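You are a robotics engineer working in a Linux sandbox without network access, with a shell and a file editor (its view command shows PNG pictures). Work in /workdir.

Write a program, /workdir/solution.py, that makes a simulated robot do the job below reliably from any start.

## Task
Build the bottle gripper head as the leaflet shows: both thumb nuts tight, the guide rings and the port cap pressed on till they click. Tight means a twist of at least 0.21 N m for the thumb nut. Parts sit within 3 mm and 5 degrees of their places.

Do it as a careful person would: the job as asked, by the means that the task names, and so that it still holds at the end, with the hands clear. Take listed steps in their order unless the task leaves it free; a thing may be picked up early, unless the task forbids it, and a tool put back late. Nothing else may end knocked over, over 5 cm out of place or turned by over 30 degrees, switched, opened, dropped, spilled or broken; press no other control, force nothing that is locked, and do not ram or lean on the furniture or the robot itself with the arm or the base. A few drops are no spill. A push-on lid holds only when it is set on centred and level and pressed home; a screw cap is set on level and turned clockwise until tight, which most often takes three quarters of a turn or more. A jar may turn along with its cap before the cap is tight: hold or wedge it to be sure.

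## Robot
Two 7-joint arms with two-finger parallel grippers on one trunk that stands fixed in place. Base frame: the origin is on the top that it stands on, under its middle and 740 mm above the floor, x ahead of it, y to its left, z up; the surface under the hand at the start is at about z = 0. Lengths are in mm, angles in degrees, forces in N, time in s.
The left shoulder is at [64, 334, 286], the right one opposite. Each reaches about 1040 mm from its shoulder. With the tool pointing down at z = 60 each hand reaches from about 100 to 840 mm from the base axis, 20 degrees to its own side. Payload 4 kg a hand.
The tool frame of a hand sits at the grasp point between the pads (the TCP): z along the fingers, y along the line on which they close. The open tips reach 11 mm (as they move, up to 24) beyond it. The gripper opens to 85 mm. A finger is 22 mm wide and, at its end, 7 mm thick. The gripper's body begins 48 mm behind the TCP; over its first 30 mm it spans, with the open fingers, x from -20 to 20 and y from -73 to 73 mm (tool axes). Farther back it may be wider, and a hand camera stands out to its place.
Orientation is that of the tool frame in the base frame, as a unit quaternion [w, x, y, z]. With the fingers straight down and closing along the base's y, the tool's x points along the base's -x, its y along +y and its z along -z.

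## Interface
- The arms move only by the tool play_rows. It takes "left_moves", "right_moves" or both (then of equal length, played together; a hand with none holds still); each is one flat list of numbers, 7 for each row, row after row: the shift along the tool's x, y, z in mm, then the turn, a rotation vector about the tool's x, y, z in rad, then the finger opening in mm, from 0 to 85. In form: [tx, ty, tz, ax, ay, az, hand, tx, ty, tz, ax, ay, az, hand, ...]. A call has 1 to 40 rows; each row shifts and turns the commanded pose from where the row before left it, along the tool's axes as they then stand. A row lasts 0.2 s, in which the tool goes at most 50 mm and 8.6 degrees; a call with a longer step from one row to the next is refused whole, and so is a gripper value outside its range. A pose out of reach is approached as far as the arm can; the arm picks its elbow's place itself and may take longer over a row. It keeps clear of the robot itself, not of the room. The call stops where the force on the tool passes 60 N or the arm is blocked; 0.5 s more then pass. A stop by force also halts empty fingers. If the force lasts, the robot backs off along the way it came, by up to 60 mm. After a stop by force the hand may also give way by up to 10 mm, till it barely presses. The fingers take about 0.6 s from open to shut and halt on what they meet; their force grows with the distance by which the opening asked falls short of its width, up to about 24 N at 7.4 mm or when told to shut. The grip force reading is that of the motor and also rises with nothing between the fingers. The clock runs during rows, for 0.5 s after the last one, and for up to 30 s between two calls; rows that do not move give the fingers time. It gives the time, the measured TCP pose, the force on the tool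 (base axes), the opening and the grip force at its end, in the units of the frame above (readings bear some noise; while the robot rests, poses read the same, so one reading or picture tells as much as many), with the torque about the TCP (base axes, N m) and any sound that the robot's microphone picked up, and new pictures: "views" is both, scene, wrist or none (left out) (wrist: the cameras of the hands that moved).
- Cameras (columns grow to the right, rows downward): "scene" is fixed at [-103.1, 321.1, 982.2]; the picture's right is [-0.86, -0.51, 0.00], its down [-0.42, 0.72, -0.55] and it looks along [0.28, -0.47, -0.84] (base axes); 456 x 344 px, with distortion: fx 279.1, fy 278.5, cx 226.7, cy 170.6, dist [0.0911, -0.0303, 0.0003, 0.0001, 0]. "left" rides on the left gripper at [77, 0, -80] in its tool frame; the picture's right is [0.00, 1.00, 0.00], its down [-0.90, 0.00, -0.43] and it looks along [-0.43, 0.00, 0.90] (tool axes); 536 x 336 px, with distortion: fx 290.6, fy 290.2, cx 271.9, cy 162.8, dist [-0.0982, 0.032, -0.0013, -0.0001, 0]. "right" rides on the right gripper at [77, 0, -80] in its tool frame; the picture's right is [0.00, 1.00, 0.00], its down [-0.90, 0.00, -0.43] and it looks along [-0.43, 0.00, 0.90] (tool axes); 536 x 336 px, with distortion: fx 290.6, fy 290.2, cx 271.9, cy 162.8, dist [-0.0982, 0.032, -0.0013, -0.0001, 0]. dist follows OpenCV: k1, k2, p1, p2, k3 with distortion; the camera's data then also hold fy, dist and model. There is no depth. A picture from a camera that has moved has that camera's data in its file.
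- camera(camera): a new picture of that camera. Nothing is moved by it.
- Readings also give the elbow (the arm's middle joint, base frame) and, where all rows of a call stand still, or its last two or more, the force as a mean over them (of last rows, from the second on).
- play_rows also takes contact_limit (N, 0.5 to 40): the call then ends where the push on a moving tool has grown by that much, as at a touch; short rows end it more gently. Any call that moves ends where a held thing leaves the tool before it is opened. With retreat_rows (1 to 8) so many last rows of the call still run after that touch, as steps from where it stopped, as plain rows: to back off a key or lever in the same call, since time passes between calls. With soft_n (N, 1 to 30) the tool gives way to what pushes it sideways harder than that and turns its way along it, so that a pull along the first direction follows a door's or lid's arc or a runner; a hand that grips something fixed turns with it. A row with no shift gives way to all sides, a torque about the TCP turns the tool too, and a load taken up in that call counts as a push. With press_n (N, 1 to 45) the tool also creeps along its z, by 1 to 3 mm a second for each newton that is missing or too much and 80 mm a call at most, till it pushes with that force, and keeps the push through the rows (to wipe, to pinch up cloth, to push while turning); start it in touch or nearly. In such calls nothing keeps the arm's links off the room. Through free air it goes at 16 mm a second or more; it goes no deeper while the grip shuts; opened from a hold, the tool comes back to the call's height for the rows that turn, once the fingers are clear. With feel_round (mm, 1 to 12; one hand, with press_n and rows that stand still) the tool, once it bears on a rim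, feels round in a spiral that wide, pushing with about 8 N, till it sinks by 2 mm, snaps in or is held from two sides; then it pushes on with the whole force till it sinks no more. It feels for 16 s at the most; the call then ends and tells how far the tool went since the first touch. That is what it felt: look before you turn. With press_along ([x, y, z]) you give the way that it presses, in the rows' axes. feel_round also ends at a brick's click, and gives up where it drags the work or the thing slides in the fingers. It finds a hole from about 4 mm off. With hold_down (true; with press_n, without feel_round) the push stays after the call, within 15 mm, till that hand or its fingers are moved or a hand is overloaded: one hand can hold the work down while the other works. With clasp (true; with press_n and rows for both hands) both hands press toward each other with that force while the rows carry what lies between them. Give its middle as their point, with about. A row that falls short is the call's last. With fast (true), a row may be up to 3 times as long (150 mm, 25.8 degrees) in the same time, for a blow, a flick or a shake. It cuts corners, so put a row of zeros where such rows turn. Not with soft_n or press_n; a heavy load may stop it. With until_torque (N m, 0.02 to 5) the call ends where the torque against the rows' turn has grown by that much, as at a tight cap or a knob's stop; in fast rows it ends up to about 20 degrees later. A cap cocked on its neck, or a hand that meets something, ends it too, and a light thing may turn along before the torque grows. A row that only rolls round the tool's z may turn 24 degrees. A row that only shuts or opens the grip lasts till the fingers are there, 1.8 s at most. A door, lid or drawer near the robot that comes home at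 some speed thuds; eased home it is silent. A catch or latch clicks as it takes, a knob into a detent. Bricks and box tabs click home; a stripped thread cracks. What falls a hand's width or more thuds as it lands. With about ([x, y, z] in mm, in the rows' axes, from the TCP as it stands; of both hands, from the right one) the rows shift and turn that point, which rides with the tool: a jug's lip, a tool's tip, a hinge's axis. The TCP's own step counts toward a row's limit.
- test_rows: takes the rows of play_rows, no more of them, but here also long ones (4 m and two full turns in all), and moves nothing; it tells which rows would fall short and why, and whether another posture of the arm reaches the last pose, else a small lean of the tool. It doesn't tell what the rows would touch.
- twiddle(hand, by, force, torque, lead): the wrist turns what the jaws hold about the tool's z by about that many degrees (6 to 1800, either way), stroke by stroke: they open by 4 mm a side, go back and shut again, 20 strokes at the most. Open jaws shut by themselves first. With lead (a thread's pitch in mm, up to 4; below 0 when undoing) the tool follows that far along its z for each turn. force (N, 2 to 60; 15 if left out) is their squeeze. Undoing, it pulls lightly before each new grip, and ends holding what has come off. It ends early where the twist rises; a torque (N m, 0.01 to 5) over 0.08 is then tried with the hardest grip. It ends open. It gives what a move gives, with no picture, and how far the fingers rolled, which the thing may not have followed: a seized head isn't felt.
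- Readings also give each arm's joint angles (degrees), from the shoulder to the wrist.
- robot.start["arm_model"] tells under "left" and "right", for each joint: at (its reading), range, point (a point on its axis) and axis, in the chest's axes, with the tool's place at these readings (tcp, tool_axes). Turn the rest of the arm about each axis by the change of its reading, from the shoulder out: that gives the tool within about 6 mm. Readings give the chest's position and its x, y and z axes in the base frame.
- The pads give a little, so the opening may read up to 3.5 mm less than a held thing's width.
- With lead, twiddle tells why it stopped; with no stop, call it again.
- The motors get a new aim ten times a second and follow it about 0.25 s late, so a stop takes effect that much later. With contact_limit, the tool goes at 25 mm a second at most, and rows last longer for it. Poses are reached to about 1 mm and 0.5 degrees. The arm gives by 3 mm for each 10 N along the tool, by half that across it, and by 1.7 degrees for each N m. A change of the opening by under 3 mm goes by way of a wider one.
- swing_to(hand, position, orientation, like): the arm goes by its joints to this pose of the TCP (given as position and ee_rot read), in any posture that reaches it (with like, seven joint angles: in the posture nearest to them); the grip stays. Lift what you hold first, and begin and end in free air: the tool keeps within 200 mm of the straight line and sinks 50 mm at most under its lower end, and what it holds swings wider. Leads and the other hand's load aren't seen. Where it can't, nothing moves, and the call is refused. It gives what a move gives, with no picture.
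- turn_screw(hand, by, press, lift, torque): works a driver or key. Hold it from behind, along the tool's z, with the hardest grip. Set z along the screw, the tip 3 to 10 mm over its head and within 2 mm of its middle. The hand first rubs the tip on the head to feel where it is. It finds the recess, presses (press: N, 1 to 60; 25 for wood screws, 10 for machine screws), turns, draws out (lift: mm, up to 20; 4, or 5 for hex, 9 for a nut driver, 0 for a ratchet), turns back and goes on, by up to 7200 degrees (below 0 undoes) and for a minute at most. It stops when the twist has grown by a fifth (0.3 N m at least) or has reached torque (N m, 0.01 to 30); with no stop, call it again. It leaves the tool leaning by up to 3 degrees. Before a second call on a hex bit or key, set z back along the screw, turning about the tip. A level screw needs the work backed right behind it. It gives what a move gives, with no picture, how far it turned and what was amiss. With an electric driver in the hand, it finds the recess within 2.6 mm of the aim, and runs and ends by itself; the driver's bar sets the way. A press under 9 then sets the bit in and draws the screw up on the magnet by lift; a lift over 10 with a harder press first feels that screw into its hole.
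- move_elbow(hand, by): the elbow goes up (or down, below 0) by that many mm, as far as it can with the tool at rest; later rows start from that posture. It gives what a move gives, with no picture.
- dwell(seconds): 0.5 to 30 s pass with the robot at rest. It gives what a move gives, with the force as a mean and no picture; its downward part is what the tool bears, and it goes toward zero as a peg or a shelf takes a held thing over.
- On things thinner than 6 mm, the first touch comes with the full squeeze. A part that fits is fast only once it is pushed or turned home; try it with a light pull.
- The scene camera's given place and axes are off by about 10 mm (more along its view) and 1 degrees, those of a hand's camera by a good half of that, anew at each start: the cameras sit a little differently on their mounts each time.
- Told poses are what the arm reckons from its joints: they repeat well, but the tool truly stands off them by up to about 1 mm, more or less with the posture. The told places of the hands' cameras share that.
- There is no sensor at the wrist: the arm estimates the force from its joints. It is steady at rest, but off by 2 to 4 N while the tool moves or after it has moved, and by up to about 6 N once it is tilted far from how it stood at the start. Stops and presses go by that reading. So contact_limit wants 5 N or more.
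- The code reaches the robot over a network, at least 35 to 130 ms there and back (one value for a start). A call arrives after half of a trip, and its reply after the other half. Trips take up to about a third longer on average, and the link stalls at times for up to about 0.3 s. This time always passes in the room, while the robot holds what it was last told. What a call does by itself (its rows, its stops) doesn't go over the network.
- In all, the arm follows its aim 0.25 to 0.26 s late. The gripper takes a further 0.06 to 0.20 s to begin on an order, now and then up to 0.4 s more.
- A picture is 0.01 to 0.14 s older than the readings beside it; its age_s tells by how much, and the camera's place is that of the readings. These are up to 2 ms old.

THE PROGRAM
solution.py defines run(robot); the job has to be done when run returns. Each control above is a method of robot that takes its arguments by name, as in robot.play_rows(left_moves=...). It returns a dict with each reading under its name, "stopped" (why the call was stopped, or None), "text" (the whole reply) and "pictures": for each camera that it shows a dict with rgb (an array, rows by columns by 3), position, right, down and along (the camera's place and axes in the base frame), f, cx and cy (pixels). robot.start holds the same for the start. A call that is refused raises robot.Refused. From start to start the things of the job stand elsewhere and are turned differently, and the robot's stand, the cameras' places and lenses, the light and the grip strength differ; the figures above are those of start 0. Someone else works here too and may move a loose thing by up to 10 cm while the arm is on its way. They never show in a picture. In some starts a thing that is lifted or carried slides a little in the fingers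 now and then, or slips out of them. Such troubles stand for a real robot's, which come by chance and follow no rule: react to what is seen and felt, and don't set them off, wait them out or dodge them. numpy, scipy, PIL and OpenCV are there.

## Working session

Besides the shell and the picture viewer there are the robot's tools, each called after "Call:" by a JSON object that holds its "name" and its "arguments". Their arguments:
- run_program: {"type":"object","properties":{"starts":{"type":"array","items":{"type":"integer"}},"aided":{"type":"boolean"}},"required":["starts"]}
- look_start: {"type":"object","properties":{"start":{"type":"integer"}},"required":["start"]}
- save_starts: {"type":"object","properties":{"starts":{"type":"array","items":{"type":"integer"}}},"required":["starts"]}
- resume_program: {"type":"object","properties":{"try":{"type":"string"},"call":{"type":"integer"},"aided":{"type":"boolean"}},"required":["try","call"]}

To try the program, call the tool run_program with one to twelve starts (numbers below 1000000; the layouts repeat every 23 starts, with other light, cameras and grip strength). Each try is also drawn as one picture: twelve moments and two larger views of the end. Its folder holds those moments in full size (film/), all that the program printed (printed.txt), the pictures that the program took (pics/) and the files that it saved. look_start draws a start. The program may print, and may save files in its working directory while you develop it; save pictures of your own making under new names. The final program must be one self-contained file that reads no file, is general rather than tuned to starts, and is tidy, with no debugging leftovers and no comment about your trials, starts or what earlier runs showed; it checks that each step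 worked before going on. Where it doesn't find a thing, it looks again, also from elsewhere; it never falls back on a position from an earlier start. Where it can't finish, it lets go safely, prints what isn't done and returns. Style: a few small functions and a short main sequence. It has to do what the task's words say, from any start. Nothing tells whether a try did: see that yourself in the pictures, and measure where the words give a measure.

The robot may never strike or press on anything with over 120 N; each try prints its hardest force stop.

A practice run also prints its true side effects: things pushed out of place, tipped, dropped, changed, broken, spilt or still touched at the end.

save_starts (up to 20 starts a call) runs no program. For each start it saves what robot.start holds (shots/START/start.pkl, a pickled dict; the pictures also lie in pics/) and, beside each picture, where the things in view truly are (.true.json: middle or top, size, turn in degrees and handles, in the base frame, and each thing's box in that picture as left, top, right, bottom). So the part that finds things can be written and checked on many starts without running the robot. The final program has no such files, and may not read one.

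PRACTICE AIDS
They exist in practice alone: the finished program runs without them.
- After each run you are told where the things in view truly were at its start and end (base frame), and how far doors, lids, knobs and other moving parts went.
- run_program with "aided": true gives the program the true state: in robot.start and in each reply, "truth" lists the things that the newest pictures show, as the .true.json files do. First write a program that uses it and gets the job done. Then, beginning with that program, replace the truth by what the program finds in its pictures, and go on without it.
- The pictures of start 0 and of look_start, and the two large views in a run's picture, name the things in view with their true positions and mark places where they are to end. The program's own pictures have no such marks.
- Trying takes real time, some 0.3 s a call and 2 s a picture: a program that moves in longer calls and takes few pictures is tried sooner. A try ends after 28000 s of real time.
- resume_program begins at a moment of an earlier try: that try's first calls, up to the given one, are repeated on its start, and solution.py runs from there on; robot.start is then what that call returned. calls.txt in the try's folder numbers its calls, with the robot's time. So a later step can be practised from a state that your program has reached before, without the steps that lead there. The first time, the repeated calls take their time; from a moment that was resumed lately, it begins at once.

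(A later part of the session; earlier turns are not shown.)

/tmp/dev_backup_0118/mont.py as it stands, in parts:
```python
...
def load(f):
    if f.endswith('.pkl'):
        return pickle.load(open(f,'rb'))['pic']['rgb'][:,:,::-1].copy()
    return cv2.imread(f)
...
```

View /workdir/view/a.png

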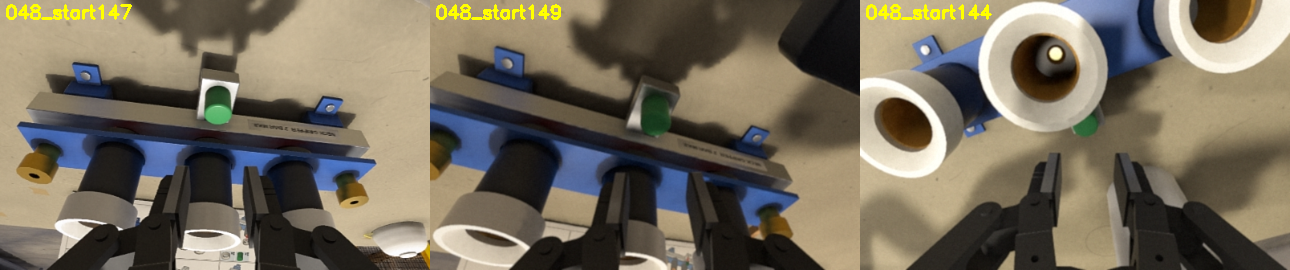

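```bash
cd /workdir; awk '$1>=423 && $1<=434' runs/048_start147/log.txt | cut -c1-300; awk '$1>=1040 && $1<=1053' runs/048_start144/log.txt | cut -c1-220;  awk '$1>=155 && $1<=230' runs/048_start141/log.txt | grep -v "#" | cut -c1-220; python3 - <<'E'
import pickle,numpy as np
r=pickle.load(open('/tmp/t43.pkl','rb'))
for k,n,l,g,go,c,p,ax in r:
    if np.isinf(c): print(k,n,l,round(g),round(go),p.round(),ax.round(1))
E
```

```text
 423.0    #212 r play_ 3  [269.5 -57.8 109.7] [-130.    -7.2   -0. ] w 27.7 F [-1.3  0.8 -0.5] Tz -0.24 j 19 26 -43 f36  
 423.0 INSERT (right, [-147.     0.    73.5])
 426.5    #213 r play_ 13  [266.4 347.7 169.8] [-80.2  -7.2  -0. ] w 27.7 F [-1.1 -0.8  1.5] Tz -0.19 j 60 65 -50 f36  
 426.5    picture v051 #214 insert
 426.5    fit in check_grip <thumb nut [266.4 347.3 130.6] [49.7  0.3 -0. ]> moved [ 0.3  1.7 -0.4] [ 0.2 -1.4 -0. ] share 0.62
 426.5    fit in measure_head <thing [264.7 200.4   0. ] [-90.1   0.    0. ]> moved [-0.3 -0.1  0. ] [0. 0. 0.] share 0.76
 427.8    #215 r play_ 1  [264.5 348.  146.2] [-80.2  -7.4   0.1] w 27.7 F [-1.7 -1.2  0.2] Tz -0.21 j 59 66 -49 f36  
 428.7    #216 r play_ 1  [264.6 347.8 120.4] [-79.7  -7.4   0.3] w 27.7 F [-1.2 -0.9  1.3] Tz -0.22 j 59 67 -48 f36  
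 429.6    #217 r play_ 1  [264.4 347.8 120.4] [-79.7  -7.4   0.3] w 27.7 F [-1.1 -0.5  1.5] Tz -0.21 j 59 67 -48 f36  
 431.1    #218 r play_ 5 {'contact_limit': 8} [265.5 346.7 112.1] [-80.2  -7.3   0.1] w 27.7 F [-0.8 -3.  -3.6] Tz -0.17 j 58 68 -50 f36 STOP 
 432.5    #219 r play_ 3  [264.7 347.8 115.6] [-80.2  -7.5   0.2] w 37.4 F [ 0.4 -0.5  2.5] Tz -0.16 j 58 67 -50 f0  heard: thud
 433.7    #220 r play_ 3  [265.  347.7 185.5] [-80.1  -7.6   0.2] w 37.4 F [-1.1 -0.4  2.7] Tz -0.19 j 61 64 -50 f0  
 433.7 SHOWS (thumb nut, [-147.     0.    73.5])
 433.7    picture v052 #221 shows
 433.7    presence 0.13
1041.1    #443 r play_ 1 {'contact_limit': 8.0} [ 274.7 -797.2   61.2] [70.3  7.3 -0.1] w 46.9 F [-2.  -0.4 -1.3] Tz 0.08 j -50 50 33 f0  
1042.7    #444 r play_ 3  [ 274.7 -797.2   61.3] [70.2  7.2  0. ] w 36.0 F [-2.  -0.5 -1.3] Tz -0.03 j -50 50 33 f30  
1043.9    #445 r play_ 3  [ 275.4 -797.5  131.8] [69.8  7.2  0.3] w 36.0 F [-0.7  1.1 -1.7] Tz 0.15 j -48 45 37 f30  
1043.9 INSERT (right, [ 0.   0.  71.5])
1048.4    #446 r play_ 19  [ 262.3 -299.9  238.2] [170.3   7.    0. ] w 36.0 F [ 0.6  0.  -1.4] Tz -0.01 j 12 -4 6 f30  
1048.4    picture v067 #447 insert
1048.4    fit in check_grip <rubber liner [ 263.3 -300.1  176.9] [100.1   0.1  -0.1]> moved [-0.4 -0.8  1.5] [ 0.8 -0.3  0. ] share 0.73
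1048.4    fit in measure_head <thing [ 264.5 -300.1    0. ] [-90.   0.   0.]> moved [ 0.2 -0.3  0. ] [0. 0. 0.] share 0.72
1049.7    #448 r play_ 1  [ 264.  -300.5  213.9] [170.1   7.1   0. ] w 36.0 F [-0.1 -0.1 -1.4] Tz 0.05 j 12 -2 6 f30  
1050.5    #449 r play_ 1  [ 263.  -299.9  188.5] [170.1   7.1   0. ] w 36.0 F [-0.6  0.9 -0.6] Tz -0.01 j 12 1 6 f29  
1051.3    #450 r play_ 1  [ 263.9 -300.4  188.7] [170.6   7.1   0. ] w 36.0 F [-0.6  1.1 -0.7] Tz -0.06 j 12 1 6 f30  
1052.7    #451 r play_ 13 {'contact_limit': 8} [ 264.2 -300.2  182.1] [170.6   7.1   0. ] w 36.0 F [-0.7  1.5 -0.7] Tz 0.09 j 12 2 6 f30 STOP 
 155.1 TROUBLE in insert a buffer ring slipped out of the fingers
 155.1 SHOWS (buffer ring, [82.5  0.  45. ])
 155.1    presence 0.00
 161.1    presence 0.34
 163.5    presence 0.21
 163.5    shows -> False cpu 0.2
 163.5 SEARCH (buffer ring, ([177.5 396.7  69.6], [177.5 396.7  69.6]))
 178.1    search -> True cpu 1.8
 178.1    plan -> (<buffer ring [180.7 404.1   0. ] [0. 0. 0.]>, right, <buffer ring [ 6.7  0.  26.6] [180. -22. 180.]>, None) cpu 2.8
 178.1 PICK (<buffer ring [180.7 404.1   0. ] [0. 0. 0.]>, right, <buffer ring [ 6.7  0.  26.6] [180. -22. 180.]>)
 195.9    fit in confirm <buffer ring [180.7 404.1   0. ] [0. 0. 0.]> moved [-0.4  0.3  0. ] [0. 0. 0.] share 0.69
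 202.5 INSERT (right, [82.5  0.  45. ])
 208.6    fit in check_grip <buffer ring [ 262.7 -183.8  121.3] [99.6 -0.  -0.1]> moved [-1.   0.4  2.1] [ 2.6 -0.9 -0. ] share 0.96
 208.6    fit in measure_head <thing [ 264.6 -101.3    0. ] [-90.   0.   0.]> moved [-0.  -0.2  0. ] [ 0.  0. -0.] share 0.78
 212.1 TROUBLE in insert a buffer ring slipped out of the fingers
 212.1 SHOWS (buffer ring, [82.5  0.  45. ])
 212.1    presence 1.21
 212.1    shows -> True cpu 0.0
 212.1 RUB_DOWN (buffer ring, [ 264.4 -183.7   53. ])
 221.0    rub_down -> -0.69 cpu 0.1
 221.0 MOUNT (gripper bell, [ 0  0 53])
 221.0    plan -> (<gripper bell [208.3 155.6   0. ] [0. 0. 0.]>, right, <gripper bell [ 0.   0.  64.5] [180.   0. 180.]>, None) cpu 1.1
 221.0 PICK (<gripper bell [208.3 155.6   0. ] [0. 0. 0.]>, right, <gripper bell [ 0.   0.  64.5] [180.   0. 180.]>)
 226.9    fit in confirm <gripper bell [208.3 155.6   0. ] [0. 0. 0.]> moved [0.7 0.9 0. ] [0. 0. 0.] share 0.58
0 buffer ring False 58 2 [-185.  115.    4.] [0. 0. 1.]
0 buffer ring False 8 52 [132.  -4.   4.] [0. 0. 1.]
0 buffer ring False 59 1 [-176.  121.    4.] [0. 0. 1.]
0 buffer ring False 13 38 [177. -12.   4.] [0. 0. 1.]
0 gripper bell True 2 24 [ -6. -98.  25.] [-0.7  0.7 -0.1]
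0 thumb nut False 3 72 [ 32. -48.  14.] [0. 0. 1.]
0 rubber liner False 6 0 [-37.  39.  25.] [0. 0. 1.]
0 rubber liner True 1 67 [-59. -62.  18.] [0.7 0.7 0. ]
0 rubber liner True 25 0 [222.  20.  18.] [-0.7  0.7  0. ]
0 guide ring False 0 59 [ 23. -36.  10.] [0. 0. 1.]
0 port cap True 6 31 [-90.  48.  11.] [-0.9 -0.4  0. ]
3 buffer ring False 12 58 [101.  -4.   4.] [0. 0. 1.]
3 buffer ring False 13 27 [-48. -19.   4.] [0. 0. 1.]
3 buffer ring False 12 40 [ 18. -33.   4.] [0. 0. 1.]
3 buffer ring False 13 77 [ 51. -15.   4.] [0. 0. 1.]
3 buffer ring False 10 11 [-89.  16.   4.] [0. 0. 1.]
3 buffer ring False 45 6 [-90. 114.   4.] [0. 0. 1.]
3 buffer ring False 6 45 [114.   7.   4.] [0. 0. 1.]
3 buffer ring False 4 9 [150. -14.   4.] [0. 0. 1.]
3 thumb nut True 2 97 [-36. -79.  14.] [ 0.8 -0.6  0. ]
3 thumb nut True 4 131 [-57.  46.  14.] [1. 0. 0.]
3 rubber liner False 1 14 [157.  26.  25.] [0. 0. 1.]
3 rubber liner True 2 53 [118.  60.  18.] [ 1.  -0.3  0. ]
```

```bash
cd /workdir; grep -A2 -H "out of reach\|blocked\|short by" runs/0{34,35,38,39,47,48}_*/log.txt | sed 's/runs.//; s/.log.txt//' | cut -c1-330 | head -40; grep -c "" /dev/null; grep -h "left the tool" runs/0{38,39,47,48}_*/log.txt | grep -o "stopped in row.*" | sed 's/row [0-9]*/row N/' | sort | uniq -c
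```

```text
035_start71:1128.4    #493 r play_ 13  [310.8 -72.3 189. ] [-121.3    7.1   -0. ] w 21.7 F [ 0.9 -3.5  0.1] Tz -0.16 j3 93 f34  right hand out of reach, approached as far as the arm can: row 10 (row 10: joint 1 at its end (1 is at the shoulder); short by 4.0 mm and 0.0 degrees)
035_start71:1129.2    #494 r play_ 3  [310.4 -72.  188.1] [-121.3    7.1   -0. ] w 21.7 F [ 0.9 -3.1  0.6] Tz -0.13 j3 93 f34  right hand out of reach, approached as far as the arm can: row 1 (row 1: joint 1 at its end (1 is at the shoulder); short by 31.0 mm and 0.0 degrees)
035_start71-1130.5    #495 r play_ 4  [309.4 -72.7 340.5] [-121.3    7.    -0.1] w 21.7 F [ 0.1 -1.  -0.3] Tz -0.02 j3 82 f34  
035_start71-1130.5 REFUSED swing_to Refused('it found no way there; nothing moved')
--
035_start71:1131.9    #496 r play_ 8  [296.2 -52.1 315.8] [-124.4    6.2   -0. ] w 21.7 F [ 0.4 -2.9  0.8] Tz -0.05 j3 93 f34  right hand out of reach, approached as far as the arm can: row 2 (row 2: joint 1 at its end (1 is at the shoulder); short by 37.0 mm and 3.0 degrees)
035_start71:1132.6    #497 r play_ 7  [295.2 -50.4 312.8] [-125.     6.2    0. ] w 21.7 F [ 1.6 -2.5  1.2] Tz -0.06 j3 93 f33  right hand out of reach, approached as far as the arm can: row 1 (row 1: joint 1 at its end (1 is at the shoulder); short by 32.0 mm and 2.0 degrees)
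035_start71-1133.4    #498 r play_ 1  [295.7 -50.6 340.3] [-125.     6.2    0. ] w 21.7 F [-0.4 -2.  -0.7] Tz -0.06 j3 92 f34  
035_start71-1133.4 REFUSED swing_to Refused('it found no way there; nothing moved')
--
035_start71:1134.3    #499 r play_ 8  [297.8 -49.  338.2] [-124.9    5.6   -0.2] w 21.7 F [ 0.3 -2.2  1.4] Tz 0.08 j3 88 f34  right hand out of reach, approached as far as the arm can: row 1 (row 1: joint 1 at its end (1 is at the shoulder); short by 34.0 mm and 2.0 degrees)
035_start71:1135.0    #500 r play_ 8  [300.8 -46.9 335. ] [-124.9    5.5   -0. ] w 21.7 F [-0.8 -1.9  1.7] Tz 0.11 j3 89 f33  right hand out of reach, approached as far as the arm can: row 1 (row 1: joint 1 at its end (1 is at the shoulder); short by 32.0 mm and 2.0 degrees)
035_start71-1135.8    #501 r play_ 1  [301.  -47.2 340.4] [-124.9    5.5   -0.1] w 21.7 F [ 1.  -2.2  0.4] Tz -0.17 j3 88 f34  
035_start71-1135.8 REFUSED swing_to Refused('it found no way there; nothing moved')
--
035_start71:1136.9    #502 r play_ 8  [301.9 -46.9 339.1] [-124.9    5.5   -0.1] w 21.7 F [ 1.9 -2.4  1.5] Tz -0.08 j3 94 f33  right hand out of reach, approached as far as the arm can: row 1 (row 1: joint 1 at its end (1 is at the shoulder); short by 38.0 mm and 1.0 degrees)
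035_start71:1137.6    #503 r play_ 8  [304.3 -44.6 337.2] [-124.9    4.8   -0.4] w 21.7 F [ 0.2 -3.3  1.1] Tz -0.04 j3 94 f34  right hand out of reach, approached as far as the arm can: row 1 (row 1: joint 1 at its end (1 is at the shoulder); short by 34.0 mm and 1.0 degrees)
035_start71-1138.4    #504 r play_ 1  [304.  -44.9 340.3] [-124.9    4.8   -0.4] w 21.7 F [ 0.9 -3.2 -0.4] Tz -0.01 j3 94 f34  
035_start71-1138.4 REFUSED swing_to Refused('it found no way there; nothing moved')
--
035_start71:1139.3    #505 r play_ 7  [305.9 -43.6 338.8] [-125.4    4.8   -0.4] w 21.7 F [-0.1 -4.   0.3] Tz -0.04 j3 94 f34  right hand out of reach, approached as far as the arm can: row 1 (row 1: joint 1 at its end (1 is at the shoulder); short by 37.0 mm and 3.0 degrees)
035_start71:1140.2    #506 r play_ 7  [306.9 -41.7 333.6] [-125.9    4.2   -0.6] w 21.7 F [ 1.9 -2.1  2.4] Tz -0.03 j3 89 f34  right hand out of reach, approached as far as the arm can: row 1 (row 1: joint 1 at its end (1 is at the shoulder); short by 33.0 mm and 2.0 degrees)
035_start71-1140.9    #507 r play_ 1  [306.8 -41.7 340. ] [-125.9    4.2   -0.6] w 21.7 F [ 0.9 -1.7  0.4] Tz 0.13 j3 89 f34  
035_start71-1140.9 REFUSED swing_to Refused('it found no way there; nothing moved')
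--
035_start71:1141.9    #508 r play_ 8  [308.5 -40.4 338.8] [-126.4    4.2   -0.6] w 21.7 F [-0.2 -2.2  0.9] Tz -0.02 j3 89 f34  right hand out of reach, approached as far as the arm can: row 1 (row 1: joint 1 at its end (1 is at the shoulder); short by 37.0 mm and 4.0 degrees)
035_start71:1142.6    #509 r play_ 8  [310.2 -39.5 336.9] [-126.3    4.1   -0.7] w 21.7 F [ 0.  -1.5  0.7] Tz -0.09 j3 90 f34  right hand out of reach, approached as far as the arm can: row 1 (row 1: joint 1 at its end (1 is at the shoulder); short by 34.0 mm and 3.0 degrees)
035_start71-1143.4    #510 r play_ 1  [310.9 -39.3 340.1] [-126.4    4.    -0.6] w 21.7 F [ 0.7 -0.8 -0.4] Tz -0.03 j3 90 f34  
035_start71-1143.4 REFUSED swing_to Refused('it found no way there; nothing moved')
--
035_start71:1144.3    #511 r play_ 11  [312.1 -38.2 339.3] [-127.9    3.7   -0.7] w 21.7 F [ 0.4 -1.2  0. ] Tz 0.08 j3 91 f34  right hand out of reach, approached as far as the arm can: row 1 (row 1: joint 1 at its end (1 is at the shoulder); short by 18.0 mm and 6.0 degrees)
035_start71:1145.1    #512 r play_ 8  [312.7 -36.1 336.1] [-128.6    3.1   -1. ] w 21.7 F [ 0.4 -2.   2.4] Tz 0.01 j3 91 f34  right hand out of reach, approached as far as the arm can: row 1 (row 1: joint 1 at its end (1 is at the shoulder); short by 29.0 mm and 7.0 degrees)
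035_start71-1145.8    #513 r play_ 1  [312.9 -36.9 340. ] [-128.8    3.2   -1. ] w 21.7 F [ 0.5 -1.2  1.3] Tz -0.03 j3 91 f34  
035_start71-1145.8 REFUSED swing_to Refused('it found no way there; nothing moved')
--
035_start71:1146.8    #514 r play_ 6  [310.  -35.7 322.4] [-125.7    3.2   -0.9] w 21.7 F [ 0.7 -2.8  0.9] Tz 0.16 j3 90 f34  right hand out of reach, approached as far as the arm can: row 1 (row 1: joint 1 at its end (1 is at the shoulder); short by 21.0 mm and 4.0 degrees)
035_start71:1147.5    #515 r play_ 6  [308.6 -37.5 299.2] [-123.1    2.9   -0.7] w 21.7 F [ 1.5 -1.5  2.4] Tz 0.02 j3 87 f34  right hand out of reach, approached as far as the arm can: row 1 (row 1: joint 1 at its end (1 is at the shoulder); short by 14.0 mm and 2.0 degrees)
035_start71-1148.5    #516 r play_ 2  [308.5 -37.7 341. ] [-123.1    2.9   -0.7] w 21.7 F [ 0.9 -0.9  0.2] Tz 0.09 j3 85 f34  
035_start71-1148.5 REFUSED swing_to Refused('it found no way there; nothing moved')
--
0
     11 stopped in row N (left hand): the held thing left the tool; the commanded pose is now the measured one
     12 stopped in row N (right hand): the held thing left the tool; the commanded pose is now the measured one
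```

```bash
cd /workdir; cat dev/p5_arm.py
```

```text
# ---------------------------------------------------------------- the arms

UPPER_ARM, FOREARM, WRIST = 421.0, 314.0, 310.0
JOINT_LOW = np.array([-172, -122, -172, 14, -172, -114, -170])
JOINT_HIGH = np.array([172, 122, 172, 143.5, 172, 114, 170])


def facing(heading, pitch=0.0, roll=0.0):
    """Tool axes with the fingers down. The camera looks toward `heading`; the fingers lean that way by `pitch`."""
    return turn('ZYX', heading, -pitch, roll) * [-1, 1, -1]


def hand_spheres(width):
    """The hand at this opening, as spheres (x, y, z, radius) in the tool frame."""
    h, t = width / 2, tip_reach(width)
    half = [(x, h + 3.5, t - 3.5, 3.5) for x in (-7.5, 0, 7.5)]
    half += [(x, h + 7, t - z, 7.5) for x in (-5, 5) for z in (12, 23, 34)]
    half += [(x, y, z, 10.5) for x in (-9.5, 9.5)
             for y, z in ((h + 6, t - 47), (h + 23, t - 52), (58, -58 - width / 3), (10, -59))]
    half += [(0, 30, -80, 24), (58, 22, -152, 33)]
    middle = [(-40, 0, -103, 27), (50, 0, -100, 22), (80, 0, -100, 26), (0, 0, -112, 42)]
    middle += [(0, 0, -z, 48) for z in (150, 200, 255, 310)]
    return np.array(half + [(x, -y, z, r) for x, y, z, r in half] + middle)


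class Arm:
    """One arm. A `stance` is a tool pose around the shoulder: the wrist's azimuth and distance, the TCP's height,
    and the tool's heading (from that azimuth), pitch and roll. Moves between stances keep the joints in range."""

    def __init__(self, robot, side):
        self.robot, self.side, self.sign = robot, side, 1 if side == 'left' else -1
        self.shoulder = np.array([60.0, 330.0 * self.sign, 286.0])
        self.trunk = Thing(Shape([post(48, 0, 170), post(62, 170, 340), post(48, 0, 170, 0, -660 * self.sign),
                                  post(75, 170, 800, 0, -660 * self.sign)]), self.shoulder * [1, 1, 0])
        self.camera, self.hand, self.opening, self.held = Camera(), None, 85.0, None
        self.clicked = self.stuck = False
        self.read(robot.start)

    def read(self, reply):
        w, x, y, z = reply[self.side + '_ee_rot']
        before, self.hand = self.hand, Thing(None, reply[self.side + '_position'], Rotation.from_quat([x, y, z, w]).as_matrix())
        self.width, self.joints = reply[self.side + '_grip_width'], reply[self.side + '_joint angles']
        self.clicked |= 'snap' in reply.get('text', '')
        if not self.held:
            self.first_width = self.width
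        elif self.width < self.first_width - 8:
            lost, self.held, back = self.held.out_of(self.hand), None, before.p - self.hand.p
            lost.p += unit(back) * min(np.linalg.norm(back), 200)  # the call ends a little after the slip
            raise Trouble(f'a {lost.kind.name} slipped out of the fingers', lost)

    def call(self, control, **arguments):
        try:
            self.read(control(**arguments))
        except self.robot.Refused as refusal:
            raise Refusal(f'a move was refused ({refusal})') from refusal

    def posture(self, p, R):
        """For tool poses: the joint angles with the elbow up, and points along the arm."""
        wrist = p - WRIST * R[:, :, 2]
        x, y, z = (wrist - self.shoulder).T
        cosine = (x * x + y * y + z * z - UPPER_ARM ** 2 - FOREARM ** 2) / (2 * UPPER_ARM * FOREARM)
        bend = np.arccos(np.clip(cosine, -1, 1))
        lean = np.arctan2(np.hypot(x, y), z) - np.arctan2(FOREARM * np.sin(bend), UPPER_ARM + FOREARM * np.cos(bend))
        azimuth, lean, bend = np.degrees([np.arctan2(y, x), lean, bend])
        a, b, c = Rotation.from_matrix(turn('YZ', -lean - bend, -azimuth) @ R).as_euler('ZYZ', degrees=True).T
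        flip = np.abs(a) > 90
        joints = np.c_[-azimuth, lean, 0 * lean, bend, wrap(a + 180 * flip), np.where(flip, -b, b), wrap(c + 180 * ~flip)]
        elbow = self.shoulder + UPPER_ARM * turn('ZY', azimuth, lean)[:, :, 2]
        links = [elbow + share * (end - elbow) for end in (wrist, self.shoulder) for share in (0.1, 0.4, 0.7)]
        return joints * [self.sign, 1, 1, 1, self.sign, 1, self.sign], np.stack(links, 1)

    def stance(self, p, R):
        x, y, _ = p - WRIST * R[:, 2] - self.shoulder
        heading, nose, roll = Rotation.from_matrix(R * [-1, 1, -1]).as_euler('ZYX', degrees=True)
        azimuth = np.degrees(np.arctan2(y, x))
        return np.array([azimuth, np.hypot(x, y), p[2], (heading - azimuth) % 360, -nose, roll])

    def pose(self, stances):
        azimuth, reach, z, heading, pitch, roll = np.transpose(stances)
        R = facing(azimuth + heading, pitch, roll)
        p = self.shoulder + turn('z', azimuth)[..., 0] * reach[..., None] + WRIST * R[..., 2]
        p[..., 2] = z
        return p, R

    def mirrored(self, azimuth, reach, z, heading, pitch):
        """This arm's version of a stance of the left arm."""
        return np.array([azimuth * self.sign, reach, z, heading * self.sign % 360, pitch, 0.0])

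    def course(self, stances):
        """The stances, one a row, that lead from the present pose through the given ones."""
        rows = [self.stance(self.hand.p, self.hand.R)]
        for stance in stances:
            p, R = self.pose(np.linspace(rows[-1], stance, 11))
            steps = max(np.linalg.norm(np.diff(p, axis=0), axis=1).max() / 44, angle_between(R[:-1], R[1:]).max() / 7.8)
            rows.extend(np.linspace(rows[-1], stance, int(np.ceil(10 * steps - 1e-3)) + 1)[1:])
        return np.array(rows)

    def play(self, places=(), axes=(), rest=0, start=None, **options):
        """Moves the tool through these poses, one a row, and then rests for some rows."""
        rows, (p, R) = [], start or (self.hand.p, self.hand.R)
        for q, Q in zip(places, axes):
            rows.append([*(q - p) @ R, *Rotation.from_matrix(R.T @ Q).as_rotvec(), self.opening])
            p, R = q, Q
        rows += rest * [[0, 0, 0, 0, 0, 0, self.opening]]
        self.call(self.robot.play_rows, **{self.side + '_moves': np.ravel(rows).tolist()}, **options)

    def line(self, p, R=None, step=40.0, **options):
        """Moves the tool straight to a pose. Returns how far from it the tool ended."""
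        start, turning = self.hand, Rotation.from_matrix(self.hand.R.T @ (self.hand.R if R is None else R))
        count = np.clip(np.ceil(max(np.linalg.norm(p - start.p) / step, np.degrees(turning.magnitude()) / 8)), 1, 40)
        shares = np.arange(1, count + 1)[:, None] / count
        self.play(start.p + shares * (p - start.p), start.R @ Rotation.from_rotvec(shares * turning.as_rotvec()).as_matrix(),
                  **options)
        return np.linalg.norm(p - self.hand.p)

    def follow(self, stances):
        """Moves through these stances, and tells whether it got there. An arm that falls short rises into the open."""
        rows = self.course(stances)[1:]
        for first in range(0, len(rows), 40):
            p, R = self.pose(rows[first:first + 40])
            self.play(p, R)
            if np.linalg.norm(p[-1] - self.hand.p) > 3 and self.line(p[-1], R[-1]) > 5 or angle_between(R[-1], self.hand.R) > 3:
                self.stuck = True
                self.line(self.hand.p + max(400 - self.hand.p[2], 0) * UP)
                return False
        return True

    def wound_up(self):
        """Whether the arm has drifted far from the posture that its moves are planned for."""
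        planned, _ = self.posture(self.hand.p[None], self.hand.R[None])
        return self.stuck or abs(self.joints[0] - planned[0, 0]) > 90

    def swing(self, stance):
        p, R = self.pose(stance)
        x, y, z, w = Rotation.from_matrix(R).as_quat().tolist()
        like = self.posture(p[None], R[None])[0][0].tolist()
        self.call(self.robot.swing_to, hand=self.side, position=p.tolist(), orientation=[w, x, y, z], like=like)
        self.stuck = False

    def set_fingers(self, opening):
        self.held, self.opening = None, float(opening)
        self.play(rest=3)

    def picture(self):
        return View(self.robot.camera(camera=self.side)['pictures'][self.side], self.camera, self.hand, self.width)
```

```bash
cd /workdir; cat dev/build.sh; cat dev/ed.py; ls dev dev/old; cmp solution.py dev/old/final048.py && echo same
```

```text
#!/bin/bash
# dev/build.sh [final] [extra files]
cd /workdir
if [ "$1" = final ]; then cat dev/p[0-9]_*.py > solution.py; else cat dev/p[0-9]_*.py dev/z_debug.py "$@" > solution.py; fi
python3 -m py_compile solution.py && wc -l solution.py
def sub(f,a,b):
    f='/workdir/dev/'+f if '/' not in f else f
    s=open(f).read(); assert s.count(a)==1,(f,s.count(a),a); open(f,'w').write(s.replace(a,b))
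def between(f,a,b,new):
    f='/workdir/dev/'+f if '/' not in f else f
    s=open(f).read(); i=s.index(a); j=s.index(b,i+1) if b else len(s); open(f,'w').write(s[:i]+new+s[j:])
dev:
build.sh
cal3.npy
cams.pkl
d2.py
d3.py
dim.py
dry.py
ed.py
f.sh
fake.py
g2.py
geo.py
lg.sh
mkres.py
mkres2.py
mlib.py
mont.py
old
p0_head.py
p1_shapes.py
p2_vision.py
p3_find.py
p4_detect.py
p5_arm.py
p6_scene.py
p7_job.py
plib.py
probe1.py
probe2.py
probe3.py
truth.json
tw.py
vlib.py
x1.py
x2.py
x3.py
x4.py
x5.py
x6.py
x7.py
x8.py
x9.py
x_res.py
x_tip.py
xlib.py
z_debug.py

dev/old:
final042.py
final048.py
final_pre045.py
p0_head.py
p1_shapes.py
p2_vision.py
p3_find.py
p4_detect.py
same
```

```bash
cd /workdir; cat dev/p6_scene.py
```

```text
# ---------------------------------------------------------------- what is where, and what is safe

GRAZE = 5.0  # a part that lies against something may seem to reach this far into it


class Scene:
    """The manifold with what is fitted on it, the loose parts, the fixed things, the places where battens may lie,
    and how high unknown things may stand on each patch of the table."""

    PATCHES = np.moveaxis(np.mgrid[-400:1100:10, -1100:1100:10, 0:1][..., 0], 0, -1).astype(float)

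    def __init__(self):
        self.head, self.loose, self.fixed, self.uneven = None, [], [Thing(CAMERA_MAST, [0, 0, 0])], []
        self.clutter = np.full(self.PATCHES.shape[:2], 80.0)

    def carve(self, view):
        """Whatever lies in front of bare table is free."""
        for z in (0, 20, 40, 60):
            free = view.read('table', self.PATCHES + z * UP)
            self.clutter[free] = np.minimum(self.clutter[free], z)

    def clutter_at(self, points):
        cells = np.round((points[..., :2] - self.PATCHES[0, 0, :2]) / 10).astype(int)
        return self.clutter[tuple(np.clip(cells[..., i], 0, self.clutter.shape[i] - 1) for i in (0, 1))]

    def stock(self, kind):
        return [part for part in self.loose if part.kind is kind]

    def alike(self, part):
        """The loose parts of the same kind in the same place."""
        return [other for other in self.stock(part.kind) if np.linalg.norm(other.middle() - part.middle()) < part.kind.radius]

    def forget(self, part):
        self.loose = [other for other in self.loose if other not in self.alike(part)]

    def note(self, views, count, fallen=None, **region):
        """Brings the loose round parts up to date with these views. Those of the kind `fallen` may have tipped over."""
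        views = [view.without(self.fixed + [self.head]) for view in views]
        sorts = [(kind, False) for kind in ROUND_KINDS] + [(fallen, True)] * (fallen in ROUND_KINDS)
        hits = [hit for kind, lying in sorts for hit in find_parts(views, kind, count, lying, **region) if hit[1] > 0.55]
        hits += [(part, 0.7) for part in self.loose if part.kind is not PLATE and min(likeness(part, view) for view in views) >= 0]
        self.loose = self.stock(PLATE)
        for part, _ in sorted(hits, key=lambda hit: -hit[1]):
            core, apart = part.middle() * [[1, 1, 1], [1, 1, 0.1]], {PLATE: 0, part.kind: 0.8}
            if all(thing.distance(core).min() > apart.get(thing.kind, 0.4) * part.kind.radius for thing in self.loose + [self.head]):
                self.loose.append(part)
                self.clutter[part.distance(self.PATCHES + part.middle()[2] * UP) < 8] = 0

    def note_plate(self, fits, least):
        plate, share = best_fit(fits)
        if share > least:
            self.loose = [part for part in self.loose if part.kind is not PLATE] + [plate]

    def risk(self, arm, p, R, opening, load=None, without=None, scale=4.0):
        """For tool poses: a measure of how near the arm and its load come to anything, and the joints to their
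        ends. Infinite on contact."""
        hand = hand_spheres(opening)
        spheres = np.vstack([hand, np.insert(load.world(load.kind.skin), 3, -GRAZE, 1)]) if load else hand
        centres, radii = p[:, None] + spheres[:, :3] @ np.swapaxes(R, 1, 2), spheres[:, 3]
        joints, links = arm.posture(p, R)
        near = [part for part in self.loose if part is not without
                and np.linalg.norm(p - part.p, axis=1).min() < part.kind.radius + 260]
        gaps = np.c_[np.min([thing.distance(centres) for thing in [self.head, arm.trunk, *self.fixed, *near]], 0) - radii,
                     np.min([thing.distance(links) for thing in self.fixed], 0) - 50]
        lowest, slack = centres[..., 2] - radii, np.minimum(joints - JOINT_LOW, JOINT_HIGH - joints)
        risk = (np.exp(-np.maximum(gaps, 0) / scale).sum(1) + 2 * np.exp(-np.maximum(slack, 0) / 4).sum(1)
                + np.maximum(self.clutter_at(centres) - lowest, 0)[:, :len(hand)].sum(1) / 100
                + (joints[:, 4] / 70) ** 2 + (joints[:, 6] / 150) ** 6)
        return np.where((gaps.min(1) > 0.3) & (lowest.min(1) > 0.3) & (slack.min(1) > 0), risk, np.inf)

    def route(self, arm, p, R):
        """Stances that take the tool safely to a pose: up, around the shoulder, and down."""
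        ends, least, best = np.array([arm.stance(arm.hand.p, arm.hand.R), arm.stance(p, R)]), np.inf, None
        for detour in (0, 1, 1, 2, 2):
            routes = []
            for lift, z, reach, upright in itertools.product((0, 185), (190, 250, 320, 400), (0, 240, 320, 430, 560), (0, 1)):
                raised, vias = ends.copy(), ends * [1, 1, 1, 1, 1 - upright, 1]
                raised[:, 2] = np.maximum(ends[:, 2], lift)
                vias[:, 1], vias[:, 2] = reach or ends[:, 1], np.maximum(ends[:, 2], z)
                routes.append([raised[0], *vias + detour * RANDOM.normal(0, [10, 20, 0, 25, 8, 0], (2, 6)), raised[1], ends[1]])
            for stances in sorted(routes, key=lambda route: np.abs(np.diff([ends[0], *route], axis=0) / [6, 44, 44, 8, 8, 8]).max(1).sum()):
                rows = arm.course(stances)
                if len(rows) > least:
                    break
                places, axes = arm.pose(np.linspace(rows, np.vstack([rows[1:], ends[1]]), 4)[1:].reshape(-1, 6))
                risks = self.risk(arm, places, axes, arm.width, arm.held, scale=7)
                rising = (np.hypot(*(places - arm.hand.p)[:, :2].T) < 10) & (places[:, 2] >= arm.hand.p[2])
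                cost = len(rows) + np.where(rising, np.minimum(risks, 100), risks).sum()
                if cost < least:
                    least, best = cost, stances
            if best:
                return best
        raise Trouble(f'the {arm.side} arm has no free way')
```

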